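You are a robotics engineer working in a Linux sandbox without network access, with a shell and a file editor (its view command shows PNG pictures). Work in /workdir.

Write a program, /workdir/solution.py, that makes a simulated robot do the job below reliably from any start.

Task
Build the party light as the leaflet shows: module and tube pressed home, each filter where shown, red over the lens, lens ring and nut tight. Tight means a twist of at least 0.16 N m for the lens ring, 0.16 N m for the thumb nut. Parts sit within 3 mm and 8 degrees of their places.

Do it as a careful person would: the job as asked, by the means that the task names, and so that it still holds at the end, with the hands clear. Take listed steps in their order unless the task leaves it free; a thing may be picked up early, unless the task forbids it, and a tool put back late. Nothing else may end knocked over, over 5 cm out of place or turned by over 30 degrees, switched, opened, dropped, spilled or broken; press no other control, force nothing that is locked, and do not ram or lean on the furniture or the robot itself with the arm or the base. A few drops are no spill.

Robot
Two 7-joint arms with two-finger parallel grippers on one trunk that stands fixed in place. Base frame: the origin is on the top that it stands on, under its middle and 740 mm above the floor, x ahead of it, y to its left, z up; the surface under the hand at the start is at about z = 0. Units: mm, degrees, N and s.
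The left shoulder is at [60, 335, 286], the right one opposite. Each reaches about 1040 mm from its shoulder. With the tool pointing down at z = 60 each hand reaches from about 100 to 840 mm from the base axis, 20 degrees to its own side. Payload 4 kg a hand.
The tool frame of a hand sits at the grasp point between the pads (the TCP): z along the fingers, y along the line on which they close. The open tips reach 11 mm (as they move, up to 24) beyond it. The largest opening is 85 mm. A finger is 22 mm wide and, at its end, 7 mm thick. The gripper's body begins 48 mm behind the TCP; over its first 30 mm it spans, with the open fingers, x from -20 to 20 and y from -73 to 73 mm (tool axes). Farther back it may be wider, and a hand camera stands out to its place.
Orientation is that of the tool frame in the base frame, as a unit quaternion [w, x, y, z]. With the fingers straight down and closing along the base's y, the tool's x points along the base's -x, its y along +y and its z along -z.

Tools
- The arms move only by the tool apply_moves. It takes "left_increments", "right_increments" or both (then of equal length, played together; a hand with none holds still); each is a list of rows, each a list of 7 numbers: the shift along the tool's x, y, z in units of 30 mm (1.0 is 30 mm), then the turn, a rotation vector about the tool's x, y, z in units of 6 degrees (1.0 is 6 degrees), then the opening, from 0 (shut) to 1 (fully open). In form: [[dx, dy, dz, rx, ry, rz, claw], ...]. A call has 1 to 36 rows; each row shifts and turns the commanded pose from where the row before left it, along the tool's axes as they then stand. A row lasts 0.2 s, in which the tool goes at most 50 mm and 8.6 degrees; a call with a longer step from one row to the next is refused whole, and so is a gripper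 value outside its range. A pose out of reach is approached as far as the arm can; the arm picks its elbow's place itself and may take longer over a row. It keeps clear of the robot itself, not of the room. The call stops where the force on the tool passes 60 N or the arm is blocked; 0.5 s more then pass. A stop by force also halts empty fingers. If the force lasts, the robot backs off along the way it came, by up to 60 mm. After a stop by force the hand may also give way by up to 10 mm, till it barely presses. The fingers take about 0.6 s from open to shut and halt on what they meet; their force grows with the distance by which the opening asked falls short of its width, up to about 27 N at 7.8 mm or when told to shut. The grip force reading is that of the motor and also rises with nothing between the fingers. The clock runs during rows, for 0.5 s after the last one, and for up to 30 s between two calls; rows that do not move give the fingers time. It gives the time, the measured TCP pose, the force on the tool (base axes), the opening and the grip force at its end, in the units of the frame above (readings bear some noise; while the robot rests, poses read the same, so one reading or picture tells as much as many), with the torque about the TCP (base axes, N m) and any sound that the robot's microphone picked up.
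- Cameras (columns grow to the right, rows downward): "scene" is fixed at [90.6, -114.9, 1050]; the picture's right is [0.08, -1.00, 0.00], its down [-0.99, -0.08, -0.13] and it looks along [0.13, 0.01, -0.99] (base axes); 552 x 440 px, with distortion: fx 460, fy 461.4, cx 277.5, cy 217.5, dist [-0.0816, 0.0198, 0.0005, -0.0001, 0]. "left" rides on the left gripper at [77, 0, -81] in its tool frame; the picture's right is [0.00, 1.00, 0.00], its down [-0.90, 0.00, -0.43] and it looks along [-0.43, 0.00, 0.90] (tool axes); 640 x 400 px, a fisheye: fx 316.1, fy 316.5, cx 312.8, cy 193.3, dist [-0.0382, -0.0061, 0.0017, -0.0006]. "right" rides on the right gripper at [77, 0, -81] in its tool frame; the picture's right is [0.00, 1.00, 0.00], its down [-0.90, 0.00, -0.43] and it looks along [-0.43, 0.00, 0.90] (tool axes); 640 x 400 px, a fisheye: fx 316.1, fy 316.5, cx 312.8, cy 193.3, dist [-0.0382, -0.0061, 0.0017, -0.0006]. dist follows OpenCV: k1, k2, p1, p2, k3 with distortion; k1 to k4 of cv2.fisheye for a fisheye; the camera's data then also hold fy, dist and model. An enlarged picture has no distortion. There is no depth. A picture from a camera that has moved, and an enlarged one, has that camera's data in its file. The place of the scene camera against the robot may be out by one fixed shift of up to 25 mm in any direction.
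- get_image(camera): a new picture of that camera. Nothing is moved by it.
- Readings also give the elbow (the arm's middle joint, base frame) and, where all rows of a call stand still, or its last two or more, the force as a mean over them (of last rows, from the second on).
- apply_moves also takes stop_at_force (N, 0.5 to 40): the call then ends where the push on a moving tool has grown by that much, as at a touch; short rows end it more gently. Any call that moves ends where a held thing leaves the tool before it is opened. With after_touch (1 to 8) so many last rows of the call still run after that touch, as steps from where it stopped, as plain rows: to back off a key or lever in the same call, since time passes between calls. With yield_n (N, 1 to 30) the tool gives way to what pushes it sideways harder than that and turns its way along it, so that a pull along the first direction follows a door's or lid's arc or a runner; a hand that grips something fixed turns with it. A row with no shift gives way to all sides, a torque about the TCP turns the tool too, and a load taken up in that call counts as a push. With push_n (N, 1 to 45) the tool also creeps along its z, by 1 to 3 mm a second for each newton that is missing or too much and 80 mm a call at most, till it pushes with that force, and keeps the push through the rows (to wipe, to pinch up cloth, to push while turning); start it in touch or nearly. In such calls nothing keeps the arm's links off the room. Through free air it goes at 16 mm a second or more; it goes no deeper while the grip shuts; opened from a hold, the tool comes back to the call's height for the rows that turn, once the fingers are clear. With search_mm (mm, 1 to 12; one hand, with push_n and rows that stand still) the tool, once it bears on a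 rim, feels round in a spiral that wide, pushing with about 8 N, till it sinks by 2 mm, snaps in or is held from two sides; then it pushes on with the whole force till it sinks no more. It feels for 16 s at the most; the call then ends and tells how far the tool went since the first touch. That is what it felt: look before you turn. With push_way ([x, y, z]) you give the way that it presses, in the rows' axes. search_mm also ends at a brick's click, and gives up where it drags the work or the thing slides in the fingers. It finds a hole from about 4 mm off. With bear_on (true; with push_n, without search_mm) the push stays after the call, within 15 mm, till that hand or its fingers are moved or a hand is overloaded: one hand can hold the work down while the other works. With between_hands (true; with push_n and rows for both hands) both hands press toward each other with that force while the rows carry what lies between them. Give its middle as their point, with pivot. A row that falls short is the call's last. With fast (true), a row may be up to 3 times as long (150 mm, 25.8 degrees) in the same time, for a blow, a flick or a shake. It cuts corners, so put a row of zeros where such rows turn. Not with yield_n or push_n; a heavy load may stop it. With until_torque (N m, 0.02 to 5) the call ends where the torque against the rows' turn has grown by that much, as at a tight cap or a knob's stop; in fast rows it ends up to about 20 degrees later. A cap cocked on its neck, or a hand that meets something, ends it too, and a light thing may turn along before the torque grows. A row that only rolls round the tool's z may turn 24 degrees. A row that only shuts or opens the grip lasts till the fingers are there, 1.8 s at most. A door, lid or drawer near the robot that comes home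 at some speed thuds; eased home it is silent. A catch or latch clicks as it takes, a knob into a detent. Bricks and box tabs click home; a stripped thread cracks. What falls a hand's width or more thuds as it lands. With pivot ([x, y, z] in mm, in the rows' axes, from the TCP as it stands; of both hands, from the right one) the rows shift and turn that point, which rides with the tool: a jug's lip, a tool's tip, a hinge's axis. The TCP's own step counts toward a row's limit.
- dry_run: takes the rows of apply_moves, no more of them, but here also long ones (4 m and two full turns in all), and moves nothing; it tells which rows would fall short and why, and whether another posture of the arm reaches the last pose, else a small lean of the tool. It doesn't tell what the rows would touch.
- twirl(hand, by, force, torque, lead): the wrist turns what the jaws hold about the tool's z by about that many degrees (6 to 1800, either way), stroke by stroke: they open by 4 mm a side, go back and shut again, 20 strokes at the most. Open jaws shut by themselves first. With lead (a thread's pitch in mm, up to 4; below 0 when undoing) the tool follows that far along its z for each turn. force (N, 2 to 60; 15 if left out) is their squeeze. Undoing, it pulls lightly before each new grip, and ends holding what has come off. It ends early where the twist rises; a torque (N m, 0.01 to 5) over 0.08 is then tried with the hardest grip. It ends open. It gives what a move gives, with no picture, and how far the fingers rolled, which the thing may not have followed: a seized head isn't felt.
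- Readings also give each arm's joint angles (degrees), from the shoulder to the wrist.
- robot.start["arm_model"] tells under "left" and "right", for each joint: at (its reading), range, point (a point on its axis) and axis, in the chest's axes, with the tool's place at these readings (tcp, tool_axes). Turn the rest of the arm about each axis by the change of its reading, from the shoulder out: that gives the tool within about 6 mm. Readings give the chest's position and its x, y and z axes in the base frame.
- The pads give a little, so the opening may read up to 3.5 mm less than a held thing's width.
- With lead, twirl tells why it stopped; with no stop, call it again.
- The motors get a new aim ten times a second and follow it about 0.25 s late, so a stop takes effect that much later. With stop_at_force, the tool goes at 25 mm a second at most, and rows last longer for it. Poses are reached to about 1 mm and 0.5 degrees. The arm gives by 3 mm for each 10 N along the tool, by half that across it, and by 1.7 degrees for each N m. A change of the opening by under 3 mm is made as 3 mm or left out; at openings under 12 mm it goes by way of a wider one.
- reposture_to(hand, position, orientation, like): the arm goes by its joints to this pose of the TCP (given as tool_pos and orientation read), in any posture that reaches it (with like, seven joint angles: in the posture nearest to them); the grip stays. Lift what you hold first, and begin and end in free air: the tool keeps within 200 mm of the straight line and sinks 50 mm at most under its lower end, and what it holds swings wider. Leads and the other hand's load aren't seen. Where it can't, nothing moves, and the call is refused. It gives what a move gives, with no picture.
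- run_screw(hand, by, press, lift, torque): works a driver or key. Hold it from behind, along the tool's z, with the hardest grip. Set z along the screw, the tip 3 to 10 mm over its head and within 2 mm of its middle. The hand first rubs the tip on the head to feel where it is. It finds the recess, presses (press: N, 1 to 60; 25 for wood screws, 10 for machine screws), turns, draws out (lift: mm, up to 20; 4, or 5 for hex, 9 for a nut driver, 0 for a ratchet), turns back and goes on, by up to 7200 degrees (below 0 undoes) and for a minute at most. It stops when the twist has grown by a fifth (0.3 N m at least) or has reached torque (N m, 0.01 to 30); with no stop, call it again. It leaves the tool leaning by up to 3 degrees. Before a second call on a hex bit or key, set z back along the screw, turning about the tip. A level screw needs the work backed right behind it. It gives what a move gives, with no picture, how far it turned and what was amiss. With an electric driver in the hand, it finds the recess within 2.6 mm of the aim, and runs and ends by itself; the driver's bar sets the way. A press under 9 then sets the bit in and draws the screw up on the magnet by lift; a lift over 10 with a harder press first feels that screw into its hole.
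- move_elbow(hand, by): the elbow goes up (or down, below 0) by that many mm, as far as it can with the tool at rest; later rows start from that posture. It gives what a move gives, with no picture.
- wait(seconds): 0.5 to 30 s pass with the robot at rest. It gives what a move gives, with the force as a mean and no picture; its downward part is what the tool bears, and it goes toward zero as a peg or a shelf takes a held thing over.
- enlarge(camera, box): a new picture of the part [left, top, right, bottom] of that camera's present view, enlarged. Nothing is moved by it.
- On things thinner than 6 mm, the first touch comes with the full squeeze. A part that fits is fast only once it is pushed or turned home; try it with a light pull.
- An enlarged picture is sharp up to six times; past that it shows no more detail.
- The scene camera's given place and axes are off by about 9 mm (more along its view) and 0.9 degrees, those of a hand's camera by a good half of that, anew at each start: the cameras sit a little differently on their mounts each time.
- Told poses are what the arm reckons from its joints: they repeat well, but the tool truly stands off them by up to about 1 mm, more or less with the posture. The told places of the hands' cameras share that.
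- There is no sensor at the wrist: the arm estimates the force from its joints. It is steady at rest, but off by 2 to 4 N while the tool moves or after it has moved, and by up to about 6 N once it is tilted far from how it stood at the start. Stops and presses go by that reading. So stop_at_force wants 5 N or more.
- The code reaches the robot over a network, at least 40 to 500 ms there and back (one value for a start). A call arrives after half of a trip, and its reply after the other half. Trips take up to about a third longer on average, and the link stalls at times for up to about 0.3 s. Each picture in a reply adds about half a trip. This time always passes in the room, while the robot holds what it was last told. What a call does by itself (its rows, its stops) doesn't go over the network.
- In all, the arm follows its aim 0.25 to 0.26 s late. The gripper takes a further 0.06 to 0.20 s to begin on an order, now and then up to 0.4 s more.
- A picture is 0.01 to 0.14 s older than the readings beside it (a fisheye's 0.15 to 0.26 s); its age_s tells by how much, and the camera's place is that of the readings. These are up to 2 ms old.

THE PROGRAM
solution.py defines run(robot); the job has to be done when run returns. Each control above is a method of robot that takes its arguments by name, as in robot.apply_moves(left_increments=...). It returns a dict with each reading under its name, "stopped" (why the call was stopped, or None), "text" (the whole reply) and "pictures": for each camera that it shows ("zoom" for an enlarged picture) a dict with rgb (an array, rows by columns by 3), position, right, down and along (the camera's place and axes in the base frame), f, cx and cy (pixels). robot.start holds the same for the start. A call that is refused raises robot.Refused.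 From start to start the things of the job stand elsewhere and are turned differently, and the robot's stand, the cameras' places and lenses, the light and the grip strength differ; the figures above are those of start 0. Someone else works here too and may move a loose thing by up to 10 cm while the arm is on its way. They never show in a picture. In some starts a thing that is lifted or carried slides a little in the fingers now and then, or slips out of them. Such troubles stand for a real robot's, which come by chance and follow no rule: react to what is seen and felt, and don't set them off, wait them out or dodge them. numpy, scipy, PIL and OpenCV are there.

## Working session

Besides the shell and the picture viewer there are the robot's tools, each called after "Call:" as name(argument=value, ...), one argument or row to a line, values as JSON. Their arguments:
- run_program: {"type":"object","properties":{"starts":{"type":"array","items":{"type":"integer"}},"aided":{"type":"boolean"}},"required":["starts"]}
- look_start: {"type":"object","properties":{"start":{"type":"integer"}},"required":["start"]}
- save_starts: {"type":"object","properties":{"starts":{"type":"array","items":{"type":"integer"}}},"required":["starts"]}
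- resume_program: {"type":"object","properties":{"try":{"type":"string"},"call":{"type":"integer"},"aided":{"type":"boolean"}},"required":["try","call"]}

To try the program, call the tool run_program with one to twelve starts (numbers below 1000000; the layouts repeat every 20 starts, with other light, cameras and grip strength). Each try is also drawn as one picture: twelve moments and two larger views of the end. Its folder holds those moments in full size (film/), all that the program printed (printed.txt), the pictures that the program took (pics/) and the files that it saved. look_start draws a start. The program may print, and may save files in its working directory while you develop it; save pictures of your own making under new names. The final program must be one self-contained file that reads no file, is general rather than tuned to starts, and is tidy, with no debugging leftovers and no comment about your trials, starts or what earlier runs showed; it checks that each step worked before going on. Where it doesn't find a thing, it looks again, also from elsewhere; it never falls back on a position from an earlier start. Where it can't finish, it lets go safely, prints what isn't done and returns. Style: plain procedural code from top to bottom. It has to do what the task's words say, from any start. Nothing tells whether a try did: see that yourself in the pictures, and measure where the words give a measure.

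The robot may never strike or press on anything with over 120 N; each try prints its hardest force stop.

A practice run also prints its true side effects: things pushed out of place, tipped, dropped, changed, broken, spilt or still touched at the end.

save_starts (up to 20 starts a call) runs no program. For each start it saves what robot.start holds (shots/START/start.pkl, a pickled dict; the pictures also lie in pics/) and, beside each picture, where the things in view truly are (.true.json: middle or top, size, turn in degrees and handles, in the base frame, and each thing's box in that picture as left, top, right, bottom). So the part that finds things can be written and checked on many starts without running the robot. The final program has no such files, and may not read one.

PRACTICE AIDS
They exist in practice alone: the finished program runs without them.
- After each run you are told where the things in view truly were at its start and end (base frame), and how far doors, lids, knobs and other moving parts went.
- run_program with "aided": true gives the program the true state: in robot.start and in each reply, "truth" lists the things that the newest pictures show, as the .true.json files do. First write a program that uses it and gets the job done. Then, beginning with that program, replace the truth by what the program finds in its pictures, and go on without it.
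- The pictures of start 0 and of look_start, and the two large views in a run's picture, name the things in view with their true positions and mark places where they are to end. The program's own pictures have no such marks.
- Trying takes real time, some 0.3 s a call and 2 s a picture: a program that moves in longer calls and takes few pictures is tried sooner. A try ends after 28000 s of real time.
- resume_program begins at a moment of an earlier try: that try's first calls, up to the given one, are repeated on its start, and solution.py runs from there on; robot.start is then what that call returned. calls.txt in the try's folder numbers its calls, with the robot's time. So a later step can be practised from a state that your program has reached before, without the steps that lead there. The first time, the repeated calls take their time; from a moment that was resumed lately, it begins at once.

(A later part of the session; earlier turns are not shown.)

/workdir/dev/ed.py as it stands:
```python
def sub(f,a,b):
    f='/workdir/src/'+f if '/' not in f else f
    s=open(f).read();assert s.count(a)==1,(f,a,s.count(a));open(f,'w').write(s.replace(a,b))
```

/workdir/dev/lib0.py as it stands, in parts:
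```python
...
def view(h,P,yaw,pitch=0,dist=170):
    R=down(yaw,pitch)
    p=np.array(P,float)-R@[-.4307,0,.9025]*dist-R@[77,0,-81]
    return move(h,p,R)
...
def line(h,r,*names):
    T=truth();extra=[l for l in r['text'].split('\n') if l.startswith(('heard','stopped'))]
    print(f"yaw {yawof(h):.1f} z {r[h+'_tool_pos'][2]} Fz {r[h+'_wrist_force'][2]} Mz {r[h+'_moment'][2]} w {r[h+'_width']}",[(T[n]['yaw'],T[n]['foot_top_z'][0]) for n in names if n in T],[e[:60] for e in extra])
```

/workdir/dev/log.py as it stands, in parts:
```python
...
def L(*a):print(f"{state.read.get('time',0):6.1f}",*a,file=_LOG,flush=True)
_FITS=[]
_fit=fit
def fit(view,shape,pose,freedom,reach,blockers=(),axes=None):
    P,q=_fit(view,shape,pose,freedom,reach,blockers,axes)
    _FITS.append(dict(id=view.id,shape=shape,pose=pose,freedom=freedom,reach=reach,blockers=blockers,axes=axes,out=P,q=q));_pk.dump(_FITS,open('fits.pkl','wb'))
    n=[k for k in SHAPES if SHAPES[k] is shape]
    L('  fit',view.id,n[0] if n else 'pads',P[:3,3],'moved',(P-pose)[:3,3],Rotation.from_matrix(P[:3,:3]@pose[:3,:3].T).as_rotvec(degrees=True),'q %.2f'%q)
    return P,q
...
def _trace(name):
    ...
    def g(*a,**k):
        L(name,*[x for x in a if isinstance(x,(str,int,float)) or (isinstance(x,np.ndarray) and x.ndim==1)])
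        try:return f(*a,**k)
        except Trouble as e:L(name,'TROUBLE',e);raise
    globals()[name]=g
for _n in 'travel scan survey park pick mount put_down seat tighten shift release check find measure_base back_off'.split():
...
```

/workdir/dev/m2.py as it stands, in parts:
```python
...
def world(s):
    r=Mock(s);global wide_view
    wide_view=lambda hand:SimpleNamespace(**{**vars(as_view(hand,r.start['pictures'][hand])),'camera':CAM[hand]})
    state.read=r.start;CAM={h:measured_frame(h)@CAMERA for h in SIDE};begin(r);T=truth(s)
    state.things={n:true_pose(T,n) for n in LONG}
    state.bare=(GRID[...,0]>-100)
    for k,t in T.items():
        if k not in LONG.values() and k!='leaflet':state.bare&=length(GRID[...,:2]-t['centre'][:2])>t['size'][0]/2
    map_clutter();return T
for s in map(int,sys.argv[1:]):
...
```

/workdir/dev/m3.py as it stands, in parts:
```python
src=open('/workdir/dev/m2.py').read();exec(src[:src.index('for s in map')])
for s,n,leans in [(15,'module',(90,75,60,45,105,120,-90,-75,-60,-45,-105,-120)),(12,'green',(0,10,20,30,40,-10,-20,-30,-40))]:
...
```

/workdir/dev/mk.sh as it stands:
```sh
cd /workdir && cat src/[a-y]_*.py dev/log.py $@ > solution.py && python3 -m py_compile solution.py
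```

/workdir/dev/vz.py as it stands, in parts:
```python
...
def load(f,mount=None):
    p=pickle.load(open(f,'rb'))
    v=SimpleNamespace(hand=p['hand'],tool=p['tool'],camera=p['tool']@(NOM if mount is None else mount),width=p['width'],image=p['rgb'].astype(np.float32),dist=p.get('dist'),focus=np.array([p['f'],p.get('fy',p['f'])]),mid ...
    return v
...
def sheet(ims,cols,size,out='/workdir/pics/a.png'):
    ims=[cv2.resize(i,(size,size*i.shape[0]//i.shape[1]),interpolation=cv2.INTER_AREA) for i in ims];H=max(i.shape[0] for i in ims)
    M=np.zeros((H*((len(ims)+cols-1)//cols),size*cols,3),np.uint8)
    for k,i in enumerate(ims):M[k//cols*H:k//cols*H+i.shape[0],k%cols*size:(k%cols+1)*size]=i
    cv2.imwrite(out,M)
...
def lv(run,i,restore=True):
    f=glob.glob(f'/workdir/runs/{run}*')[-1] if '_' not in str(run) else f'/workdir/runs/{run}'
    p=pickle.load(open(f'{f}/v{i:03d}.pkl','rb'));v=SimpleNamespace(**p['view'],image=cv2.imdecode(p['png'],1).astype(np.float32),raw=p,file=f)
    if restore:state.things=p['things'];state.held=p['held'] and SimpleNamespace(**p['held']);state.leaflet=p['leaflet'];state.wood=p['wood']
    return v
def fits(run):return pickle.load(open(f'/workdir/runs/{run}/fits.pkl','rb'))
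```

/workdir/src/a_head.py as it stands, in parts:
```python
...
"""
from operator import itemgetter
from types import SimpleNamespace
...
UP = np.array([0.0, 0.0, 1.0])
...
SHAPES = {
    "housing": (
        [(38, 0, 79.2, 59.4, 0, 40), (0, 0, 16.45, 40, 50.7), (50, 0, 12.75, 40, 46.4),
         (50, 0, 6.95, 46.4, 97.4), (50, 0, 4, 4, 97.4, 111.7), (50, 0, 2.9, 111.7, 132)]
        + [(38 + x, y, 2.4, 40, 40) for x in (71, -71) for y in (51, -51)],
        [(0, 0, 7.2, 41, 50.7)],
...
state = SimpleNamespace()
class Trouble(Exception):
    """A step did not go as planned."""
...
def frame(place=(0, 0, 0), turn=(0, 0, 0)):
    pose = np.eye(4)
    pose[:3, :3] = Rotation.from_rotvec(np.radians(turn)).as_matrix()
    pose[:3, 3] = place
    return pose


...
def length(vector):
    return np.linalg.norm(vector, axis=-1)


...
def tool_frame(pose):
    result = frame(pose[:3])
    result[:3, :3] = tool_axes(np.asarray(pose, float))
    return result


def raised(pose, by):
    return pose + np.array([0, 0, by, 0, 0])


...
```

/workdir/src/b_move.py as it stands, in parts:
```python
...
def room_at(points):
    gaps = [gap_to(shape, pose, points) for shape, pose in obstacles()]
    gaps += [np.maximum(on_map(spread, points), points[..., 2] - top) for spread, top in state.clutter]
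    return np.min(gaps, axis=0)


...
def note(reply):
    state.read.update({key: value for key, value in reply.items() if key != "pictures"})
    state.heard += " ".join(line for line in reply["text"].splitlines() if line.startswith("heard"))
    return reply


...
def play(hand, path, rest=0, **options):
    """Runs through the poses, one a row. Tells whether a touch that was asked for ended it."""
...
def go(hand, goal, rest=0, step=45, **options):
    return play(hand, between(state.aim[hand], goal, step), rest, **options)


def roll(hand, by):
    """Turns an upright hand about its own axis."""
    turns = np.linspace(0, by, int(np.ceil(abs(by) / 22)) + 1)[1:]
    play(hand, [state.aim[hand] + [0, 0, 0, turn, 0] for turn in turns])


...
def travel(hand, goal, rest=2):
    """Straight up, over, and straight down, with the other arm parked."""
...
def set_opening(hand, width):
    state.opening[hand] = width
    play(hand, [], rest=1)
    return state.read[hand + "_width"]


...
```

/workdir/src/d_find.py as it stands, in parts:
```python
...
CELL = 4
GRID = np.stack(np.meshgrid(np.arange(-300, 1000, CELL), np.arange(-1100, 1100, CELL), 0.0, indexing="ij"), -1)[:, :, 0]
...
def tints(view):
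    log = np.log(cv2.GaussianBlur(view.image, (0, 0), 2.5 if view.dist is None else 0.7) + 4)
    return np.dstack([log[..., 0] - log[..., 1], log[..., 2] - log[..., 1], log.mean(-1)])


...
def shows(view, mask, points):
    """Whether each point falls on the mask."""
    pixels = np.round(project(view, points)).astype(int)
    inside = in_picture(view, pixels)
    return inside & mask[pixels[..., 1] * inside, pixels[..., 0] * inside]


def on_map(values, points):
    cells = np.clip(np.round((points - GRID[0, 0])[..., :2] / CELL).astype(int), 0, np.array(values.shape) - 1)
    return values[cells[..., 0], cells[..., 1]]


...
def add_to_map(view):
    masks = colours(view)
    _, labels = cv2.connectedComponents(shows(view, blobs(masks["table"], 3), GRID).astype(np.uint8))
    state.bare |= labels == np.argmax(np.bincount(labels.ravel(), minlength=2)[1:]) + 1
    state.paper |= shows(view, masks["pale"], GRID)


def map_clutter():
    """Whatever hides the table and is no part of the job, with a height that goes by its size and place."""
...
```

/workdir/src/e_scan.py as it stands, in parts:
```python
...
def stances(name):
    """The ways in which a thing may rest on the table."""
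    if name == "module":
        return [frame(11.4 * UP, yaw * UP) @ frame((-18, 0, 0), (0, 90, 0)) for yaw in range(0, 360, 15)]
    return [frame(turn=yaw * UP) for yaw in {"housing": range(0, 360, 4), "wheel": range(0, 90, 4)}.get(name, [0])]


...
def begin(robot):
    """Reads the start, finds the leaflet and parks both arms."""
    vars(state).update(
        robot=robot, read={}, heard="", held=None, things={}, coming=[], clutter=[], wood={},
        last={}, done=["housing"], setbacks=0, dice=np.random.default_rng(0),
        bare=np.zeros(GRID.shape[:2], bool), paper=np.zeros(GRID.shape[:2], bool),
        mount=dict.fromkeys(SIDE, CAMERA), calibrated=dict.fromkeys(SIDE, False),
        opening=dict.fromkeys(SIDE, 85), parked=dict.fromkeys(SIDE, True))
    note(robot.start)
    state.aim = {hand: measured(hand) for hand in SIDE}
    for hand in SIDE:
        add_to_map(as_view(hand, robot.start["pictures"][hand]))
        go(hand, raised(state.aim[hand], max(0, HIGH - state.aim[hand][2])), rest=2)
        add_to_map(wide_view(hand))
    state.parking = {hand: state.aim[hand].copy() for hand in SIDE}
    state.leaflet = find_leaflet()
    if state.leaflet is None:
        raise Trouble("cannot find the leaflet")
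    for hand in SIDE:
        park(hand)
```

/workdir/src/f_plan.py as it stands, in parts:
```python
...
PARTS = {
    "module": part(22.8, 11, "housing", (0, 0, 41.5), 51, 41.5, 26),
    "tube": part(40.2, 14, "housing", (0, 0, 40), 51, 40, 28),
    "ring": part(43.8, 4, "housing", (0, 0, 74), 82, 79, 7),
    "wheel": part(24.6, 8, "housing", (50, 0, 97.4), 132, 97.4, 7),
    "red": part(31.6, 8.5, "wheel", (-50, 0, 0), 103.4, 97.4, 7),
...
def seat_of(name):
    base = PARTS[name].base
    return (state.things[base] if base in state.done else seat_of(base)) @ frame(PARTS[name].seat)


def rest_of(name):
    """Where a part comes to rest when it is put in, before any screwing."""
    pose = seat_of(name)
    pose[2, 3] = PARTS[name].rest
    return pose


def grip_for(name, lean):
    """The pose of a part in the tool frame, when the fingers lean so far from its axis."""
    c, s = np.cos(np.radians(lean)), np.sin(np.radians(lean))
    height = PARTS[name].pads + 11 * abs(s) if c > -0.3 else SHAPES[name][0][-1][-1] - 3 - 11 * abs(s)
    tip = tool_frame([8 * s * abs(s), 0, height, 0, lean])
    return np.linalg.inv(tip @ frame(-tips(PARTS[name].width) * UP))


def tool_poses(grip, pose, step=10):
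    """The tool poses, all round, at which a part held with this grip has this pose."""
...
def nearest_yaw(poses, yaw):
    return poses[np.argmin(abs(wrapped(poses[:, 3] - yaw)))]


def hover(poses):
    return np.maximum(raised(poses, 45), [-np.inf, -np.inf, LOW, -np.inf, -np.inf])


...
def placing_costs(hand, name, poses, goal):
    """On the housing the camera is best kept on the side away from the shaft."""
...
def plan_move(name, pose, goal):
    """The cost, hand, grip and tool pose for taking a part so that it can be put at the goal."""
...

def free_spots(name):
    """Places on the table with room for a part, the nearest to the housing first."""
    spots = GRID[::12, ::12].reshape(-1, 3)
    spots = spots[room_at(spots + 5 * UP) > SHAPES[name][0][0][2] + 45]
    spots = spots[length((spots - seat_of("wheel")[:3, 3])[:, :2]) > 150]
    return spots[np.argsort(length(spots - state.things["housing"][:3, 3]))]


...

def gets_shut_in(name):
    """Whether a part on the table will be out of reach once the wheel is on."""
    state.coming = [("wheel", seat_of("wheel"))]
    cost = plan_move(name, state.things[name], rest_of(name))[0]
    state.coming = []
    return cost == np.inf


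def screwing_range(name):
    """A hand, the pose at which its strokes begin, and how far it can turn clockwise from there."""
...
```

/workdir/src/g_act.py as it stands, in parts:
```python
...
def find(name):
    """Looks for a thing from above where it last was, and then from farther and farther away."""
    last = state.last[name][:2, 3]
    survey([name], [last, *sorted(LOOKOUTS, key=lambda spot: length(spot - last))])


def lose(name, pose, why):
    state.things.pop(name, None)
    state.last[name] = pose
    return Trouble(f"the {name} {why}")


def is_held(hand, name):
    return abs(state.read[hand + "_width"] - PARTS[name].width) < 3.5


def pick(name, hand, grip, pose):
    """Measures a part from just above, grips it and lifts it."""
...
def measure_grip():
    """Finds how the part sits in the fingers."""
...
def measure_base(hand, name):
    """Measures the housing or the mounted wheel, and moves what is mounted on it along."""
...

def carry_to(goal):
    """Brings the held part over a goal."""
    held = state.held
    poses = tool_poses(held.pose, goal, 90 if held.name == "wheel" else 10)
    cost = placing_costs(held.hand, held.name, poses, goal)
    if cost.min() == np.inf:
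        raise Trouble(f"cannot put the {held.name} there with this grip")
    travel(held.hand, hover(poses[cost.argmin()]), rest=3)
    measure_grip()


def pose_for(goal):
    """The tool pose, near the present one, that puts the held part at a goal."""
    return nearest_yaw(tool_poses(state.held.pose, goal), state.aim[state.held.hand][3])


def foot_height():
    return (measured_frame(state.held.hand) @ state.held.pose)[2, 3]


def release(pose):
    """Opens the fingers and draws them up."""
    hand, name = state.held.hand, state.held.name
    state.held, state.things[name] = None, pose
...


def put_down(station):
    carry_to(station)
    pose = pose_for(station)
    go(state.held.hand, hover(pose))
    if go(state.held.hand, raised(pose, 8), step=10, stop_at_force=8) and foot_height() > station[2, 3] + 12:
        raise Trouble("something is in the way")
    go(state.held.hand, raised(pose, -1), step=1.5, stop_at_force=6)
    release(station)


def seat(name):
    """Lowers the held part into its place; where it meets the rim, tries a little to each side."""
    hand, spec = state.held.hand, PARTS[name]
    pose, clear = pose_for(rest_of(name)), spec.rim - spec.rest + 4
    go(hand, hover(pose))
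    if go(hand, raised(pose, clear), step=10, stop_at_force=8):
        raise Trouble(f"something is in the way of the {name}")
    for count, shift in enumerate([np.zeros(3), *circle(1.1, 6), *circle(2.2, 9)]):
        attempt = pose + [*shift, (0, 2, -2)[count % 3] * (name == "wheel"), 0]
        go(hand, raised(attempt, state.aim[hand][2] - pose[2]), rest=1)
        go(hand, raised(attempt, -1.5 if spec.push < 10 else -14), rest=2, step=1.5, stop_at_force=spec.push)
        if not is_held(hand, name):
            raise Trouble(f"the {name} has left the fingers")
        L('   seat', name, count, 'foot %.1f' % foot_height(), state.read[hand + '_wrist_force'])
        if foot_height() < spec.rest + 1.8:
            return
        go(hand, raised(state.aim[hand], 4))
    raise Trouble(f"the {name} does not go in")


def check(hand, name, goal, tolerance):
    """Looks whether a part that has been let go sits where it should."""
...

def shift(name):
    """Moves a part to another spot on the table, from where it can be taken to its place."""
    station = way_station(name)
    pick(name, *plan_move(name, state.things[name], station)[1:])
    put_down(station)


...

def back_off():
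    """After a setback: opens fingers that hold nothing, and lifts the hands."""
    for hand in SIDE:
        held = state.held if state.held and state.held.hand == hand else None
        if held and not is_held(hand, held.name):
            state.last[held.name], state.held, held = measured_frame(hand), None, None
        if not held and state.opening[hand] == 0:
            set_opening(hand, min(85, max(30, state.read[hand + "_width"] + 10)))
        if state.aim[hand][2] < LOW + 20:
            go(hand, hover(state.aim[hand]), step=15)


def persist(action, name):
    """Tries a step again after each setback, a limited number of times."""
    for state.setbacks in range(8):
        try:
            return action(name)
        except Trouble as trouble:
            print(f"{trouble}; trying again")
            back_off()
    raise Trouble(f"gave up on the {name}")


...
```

View /workdir/pics/a.png

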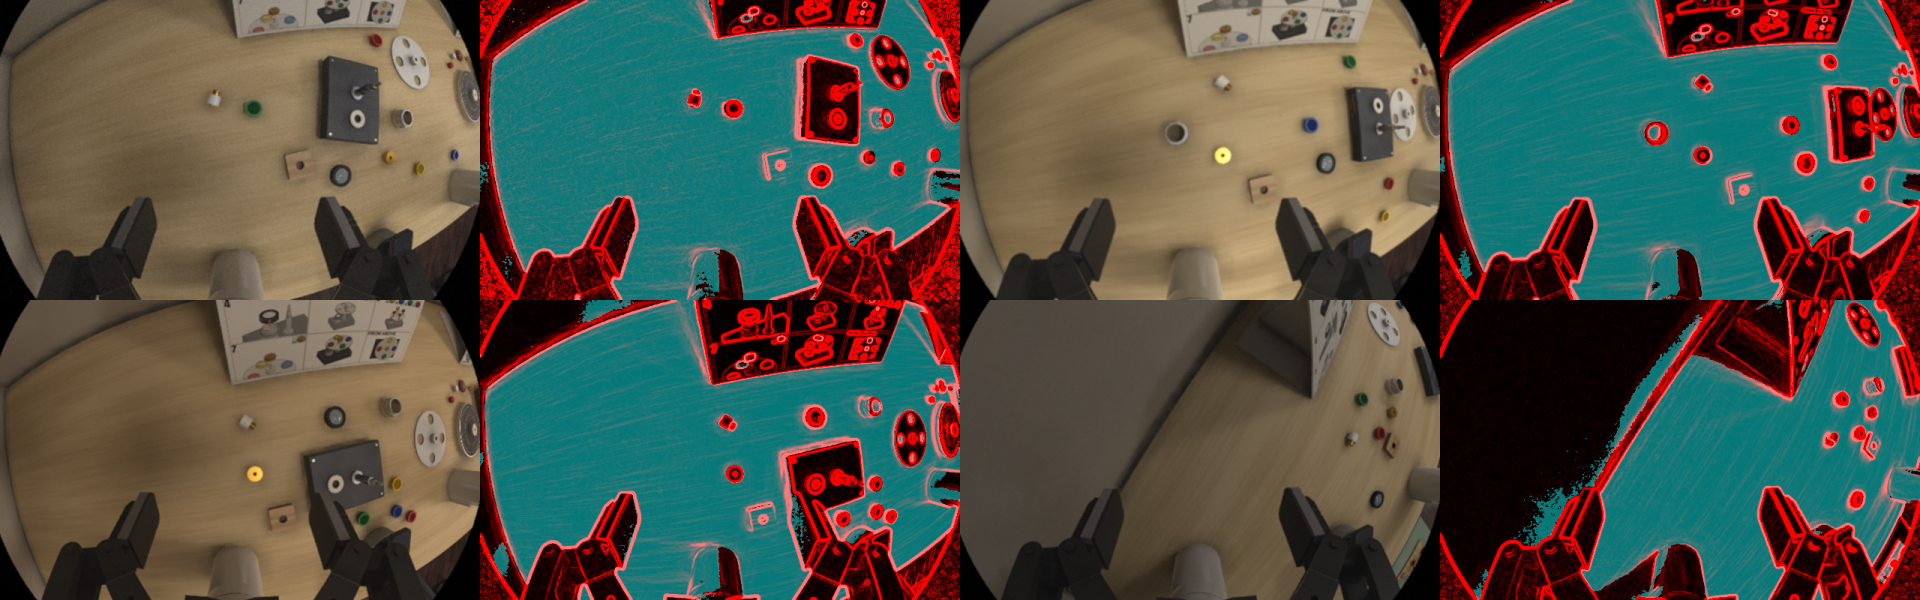

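```bash
cd /workdir && python3 - <<'E'
exec(open('/workdir/dev/ed.py').read())
sub('d_find.py','''    state.bare |= labels == np.argmax(np.bincount(labels.ravel(), minlength=2)[1:]) + 1
    state.paper |= shows(view, masks["pale"], GRID)
''','''    bare = labels == np.argmax(np.bincount(labels.ravel(), minlength=2)[1:]) + 1
    slope = length(np.stack(np.gradient(cv2.GaussianBlur(tints(view)[..., 2], (0, 0), 0.8)), -1))
    plain = bare & shows(view, cv2.blur(slope, (3, 3)) < 0.035, GRID)
    state.space = np.maximum(state.space, CELL * distance_transform_edt(plain))
    state.bare |= bare
    state.paper |= shows(view, masks["pale"], GRID)
''')
sub('e_scan.py','''        bare=np.zeros(GRID.shape[:2], bool), paper''','''        space=np.zeros(GRID.shape[:2]), bare=np.zeros(GRID.shape[:2], bool), paper''')
sub('e_scan.py','heard=""','snapped=False')
sub('b_move.py','''    state.heard += " ".join(line for line in reply["text"].splitlines() if line.startswith("heard"))
''','''    for sound in re.findall("snap|pop", " ".join(re.findall("heard.*", reply["text"]))):
        state.snapped = sound == "snap"
''')
sub('a_head.py','from operator import','import re\nfrom operator import')
sub('b_move.py','''def roll(hand, by):
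    """Turns an upright hand about its own axis."""
    turns = np.linspace(0, by, int(np.ceil(abs(by) / 22)) + 1)[1:]
    play(hand, [state.aim[hand] + [0, 0, 0, turn, 0] for turn in turns])
''','''def roll(hand, by, height):
    """Takes an upright hand to a height and there turns it about its own axis."""
    start = raised(state.aim[hand], height - state.aim[hand][2])
    play(hand, [start + [0, 0, 0, turn, 0] for turn in np.linspace(0, by, int(np.ceil(abs(by) / 22)) + 1)])
''')
s=open('src/f_plan.py').read()
a,b=s.index('def free_spots'),s.index('def gets_shut_in')
s=s[:a]+'''def plan_placing(goal):
    """The cost and the tool pose for putting the held part at a goal."""
    held = state.held
    poses = tool_poses(held.pose, goal, 90 if held.name == "wheel" else 10)
    cost = placing_costs(held.hand, held.name, poses, goal)
    if abs((tool_frame(poses[0]) @ held.pose)[:3, 2] @ goal[:3, 2]) < 0.99:
        return np.inf, None
    return cost.min(), poses[cost.argmin()]


def free_spots(name):
    """Places on the table with room for a part, the nearest to the housing first."""
    spots, need = GRID[::10, ::10].reshape(-1, 3), PARTS[name].width / 2 + 45 + 60 * (name == "wheel")
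    spots = spots[(room_at(spots + 5 * UP) > need) & (on_map(state.space, spots) > need)]
    spots = spots[length((spots - seat_of("wheel")[:3, 3])[:, :2]) > 150]
    return spots[np.argsort(length(spots - state.things["housing"][:3, 3]))]


def way_station(name):
    """Where to put a part down so that the next grip can take it to its place."""
    options = []
    for spot in free_spots(name)[:60]:
        for stance in stances(name)[::2]:
            station = frame(spot) @ stance
            first = plan_placing(station)[0] if state.held else plan_move(name, state.things[name], station)[0]
            if first < np.inf:
                options.append((first + 2 * min(plan_move(name, station, rest_of(name))[0], 500), station))
        if sum(cost < 500 for cost, _ in options) >= 8:
            break
    if not options:
        raise Trouble(f"cannot reach the {name}")
    return min(options, key=itemgetter(0))[1]


'''+s[b:]
s=s.replace('''    if abs((tool_frame(poses[0]) @ held.pose)[:3, 2] @ goal[:3, 2]) < 0.99:
        return np.inf, None
''','')
open('src/f_plan.py','w').write(s)

s=open('src/g_act.py').read()
a,b=s.index('def carry_to'),s.index('def pose_for')
s=s[:a]+'''def carry_to(goal):
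    """Brings the held part over a goal."""
    cost, pose = plan_placing(goal)
    if cost == np.inf:
        raise Trouble(f"cannot put the {state.held.name} there with this grip")
    travel(state.held.hand, hover(pose), rest=3)
    measure_grip()


'''+s[b:]
a,b=s.index('def put_down'),s.index('def seat(')
s=s[:a]+'''def put_down():
    """Sets the held part on a free spot of the table."""
    hand, station = state.held.hand, way_station(state.held.name)
    state.space[length((GRID - station[:3, 3])[..., :2]) < 50] = 0
    carry_to(station)
    pose = pose_for(station)
    go(hand, hover(pose))
    go(hand, raised(pose, 40), step=20)
    if go(hand, raised(pose, 6), step=5, stop_at_force=8) and foot_height() > station[2, 3] + 5:
        raise Trouble("something is in the way")
    go(hand, raised(pose, -1), step=1.5, stop_at_force=6)
    release(station)


'''+s[b:]
s=s.replace('-1.5 if spec.push < 10 else -14','-2 if spec.push < 10 else -20')
a,b=s.index('def shift'),s.index('def back_off')
s=s[:a]+'''def take(name, direct=True):
    """Picks a part up for its place or, where one grip will not do, for another spot on the table."""
    if name not in state.things:
        find(name)
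    cost, *plan = plan_move(name, state.things[name], rest_of(name))
    if cost == np.inf or not direct:
        cost, *plan = plan_move(name, state.things[name], way_station(name))
    pick(name, *plan)


def shift(name):
    if not state.held:
        take(name, direct=False)
    put_down()


def mount(name):
    """Gets a part into a grip that suits its place, and puts it there."""
    if state.held and state.setbacks % 3 == 2:
        put_down()
    for _ in range(3):
        if not state.held:
            take(name)
        if plan_placing(rest_of(name))[0] < np.inf:
            break
        put_down()
    else:
        raise Trouble(f"found no grip for the {name}")
    hand = state.held.hand
    carry_to(rest_of(name))
    measure_base(hand, PARTS[name].base)
    seat(name)
    release(rest_of(name))
    check(hand, name, rest_of(name), 3)


def twist(hand):
    return state.read[hand + "_moment"][2]


def straddle(name):
    """Lowers open fingers round a part on its axis. Gives the hand, its pose and how far it can turn."""
    hand, start, sweep = screwing_range(name)
    set_opening(hand, PARTS[name].width + 9)
    travel(hand, hover(start))
    measure_base(hand, PARTS[name].base)
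    start = nearest_yaw(tool_poses(grip_for(name, 0), seat_of(name) @ frame(1 * UP)), start[3])
    go(hand, raised(start, 45), step=20)
    if go(hand, start, rest=1, step=5, stop_at_force=8):
        raise Trouble(f"something is in the way of the {name}")
    return hand, start, sweep


def tighten(name):
    """Turns a part clockwise, stroke by stroke, until the twist is high at the end of one and all through the next.

    The ring is borne down on, since it would otherwise lever the tube out of its seat.
    """
    hand, start, sweep = straddle(name)
    idle, high, depth = [twist(hand)], 0, 8 if name == "ring" else 3
    for _ in range(4200 // sweep):
        set_opening(hand, 0)
        if not is_held(hand, name):
            raise lose(name, seat_of(name), "was missed")
        if name == "ring" and not state.snapped:
            go(hand, raised(start, -20), step=1.5, stop_at_force=28)
        confirming, high, stroke = high > 0, 0, 0
        while stroke < sweep and high < 2 + confirming:
            step = min(12 if high or confirming and not stroke else 60, sweep - stroke)
            roll(hand, -step, start[2] - depth)
            stroke += step
            high = high + 1 if twist(hand) - np.median(idle) > 0.24 else 0
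            confirming &= high > 0
            L('   twist', stroke, '%.2f' % (twist(hand) - np.median(idle)), state.read[hand + '_wrist_force'], state.read[hand + '_tool_pos'], state.read[hand + '_width'])
        roll(hand, 0, start[2] - 3)
        set_opening(hand, PARTS[name].width + 9)
        if confirming and high == 3 and (state.snapped or name == "nut"):
            go(hand, hover(state.aim[hand]), rest=2, step=15)
            return check(hand, name, seat_of(name), 2.5)
        roll(hand, stroke, start[2])
        idle.append(twist(hand))
    raise Trouble(f"the {name} does not get tight")


'''+s[b:]
open('src/g_act.py','w').write(s)
s=open('dev/m2.py').read()
s=s.replace("    map_clutter();return T","    state.space=CELL*distance_transform_edt(state.bare);map_clutter();return T")
open('dev/m2.py','w').write(s)
E
cat > dev/t10.py <<'E'
exec(open('/workdir/dev/vz.py').read())
ims=[]
for run in ['028_start2','028_start7','025_start12','025_start16']:
    state.space=np.zeros(GRID.shape[:2]);state.bare=state.space>1;state.paper=state.space>1
    for f in sorted(glob.glob(f'runs/{run}/v*.pkl'))[:22]:
        v=lv(run,int(f[-7:-4]))
        if v.dist is not None:add_to_map(v)
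    o=np.dstack([state.bare*100,np.clip(state.space*2,0,255),(state.space>57)*255]).astype(np.uint8)[::-1,::-1].copy();ims.append(o)
sheet(ims,2,800)
E
python3 dev/t10.py; python3 dev/m2.py 0 12 15
```

```text
0 mod[r0 -110>364,-149]:l35(-8) tub:l0(-84) rin:r0(-109) lsw120 whe:r-10(-64) red:l0(-100) yel:l0(-99) blu:l0(-100) gre:l0(-94) nut:r0(-109) lsw280 3
12 mod:r45(-2) tub:r0(-83) rin:r0(-110) lsw120 <green r-20 -57>340,140> whe:l0(-86) red:l10(-72) yel:l0(-85) blu:l-20(-64) gre:r0(-100) nut:r0(-110) lsw280 4
15 mod[l0 -86>371,-196]:l35(-5) tub:r-10(-81) rin:r0(-108) lsw120 whe:r-10(-74) red:l0(-99) yel:l0(-100) blu:l0(-100) gre:l0(-92) nut:l0(-109) lsw280 5
```

View /workdir/pics/a.png

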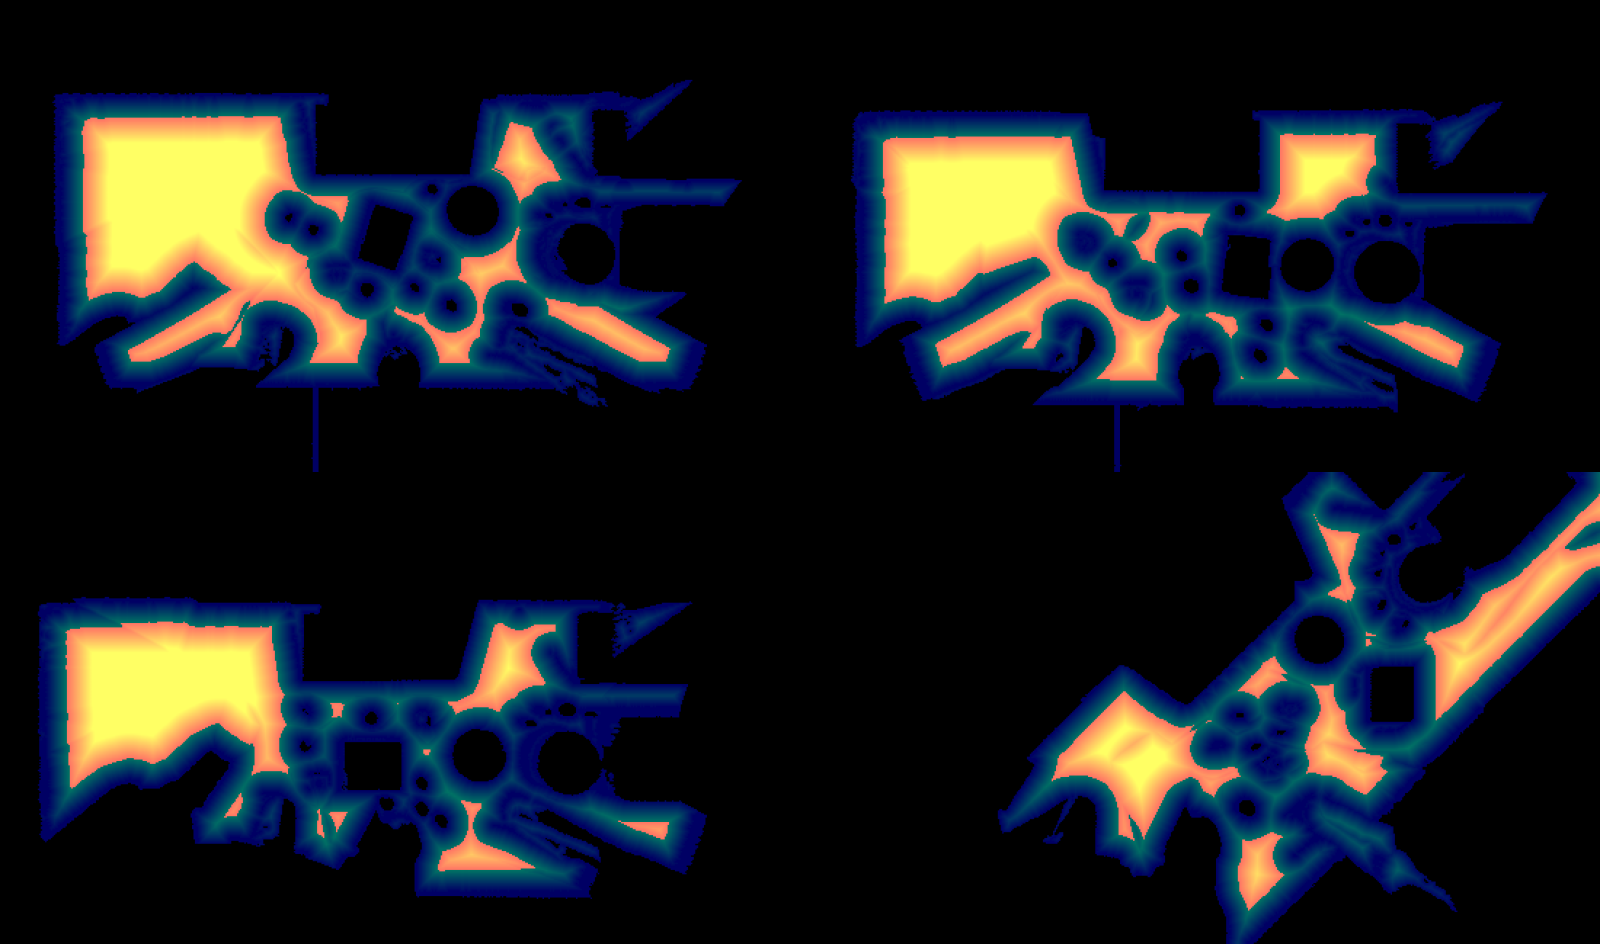

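```bash
cd /workdir && python3 - <<'E'
exec(open('/workdir/dev/ed.py').read())
sub('b_move.py','''    for sound in re.findall("snap|pop", " ".join(re.findall("heard.*", reply["text"]))):
        state.snapped = sound == "snap"
''','''    state.sounds += re.findall("snap|pop", " ".join(re.findall("heard.*", reply["text"])))
''')
sub('e_scan.py','snapped=False','sounds=[]')
sub('g_act.py','''        if name == "ring" and not state.snapped:
''','''        if name == "ring" and state.sounds[-1:] != ["snap"]:
            state.sounds.clear()
''')
sub('g_act.py','(state.snapped or name == "nut")','(state.sounds[-1:] != ["pop"] or name == "nut")')
sub('g_act.py','''    pose, clear = pose_for(rest_of(name)), spec.rim - spec.rest + 4
''','''    pose, clear = pose_for(rest_of(name)), spec.rim - spec.rest + 4
    if name == "tube":
        state.sounds.clear()
''')
sub('g_act.py','range(4200 // sweep)','range(int(1800 if name == "ring" else 3400) // sweep + 2)')
sub('g_act.py','range(8):','range(6):')
s=open('dev/log.py').read()
s=s.replace("""    n=[k for k in SHAPES if SHAPES[k] is shape]
    L(""","""    n=[k for k in SHAPES if SHAPES[k] is shape]
    if n and (q>.4 or view.dist is None and _TOP[-1]!='scan'):L(""").replace("_FITS=[]","_FITS=[];_TOP=['']").replace("        try:return f(*a,**k)\n        except Trouble as e:L(name,'TROUBLE',e);raise\n","""        _TOP.append(name)
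        try:return f(*a,**k)
        except Trouble as e:
            if not hasattr(e,'seen'):L(name,'TROUBLE',e);e.seen=1
            raise
        finally:_TOP.pop()
""").replace(";_pk.dump(_FITS,open('fits.pkl','wb'))","").replace("    _FITS.append(dict(","    _FF.write(_pk.dumps(dict(").replace("out=P,q=q))","out=P,q=q)));_FF.flush()").replace("_FITS=[];","_FF=open('fits.pkl','wb');")
open('dev/log.py','w').write(s)
s=open('dev/vz.py').read()
s=s.replace("def fits(run):return pickle.load(open(f'/workdir/runs/{run}/fits.pkl','rb'))","""def fits(run):
    f=open(f'/workdir/runs/{run}/fits.pkl','rb');o=[]
    while True:
        try:x=pickle.load(f)
        except EOFError:return o
        o+=x if isinstance(x,list) else [x]""")
open('dev/vz.py','w').write(s)
E
sh dev/mk.sh
```

```text
(no output)
```

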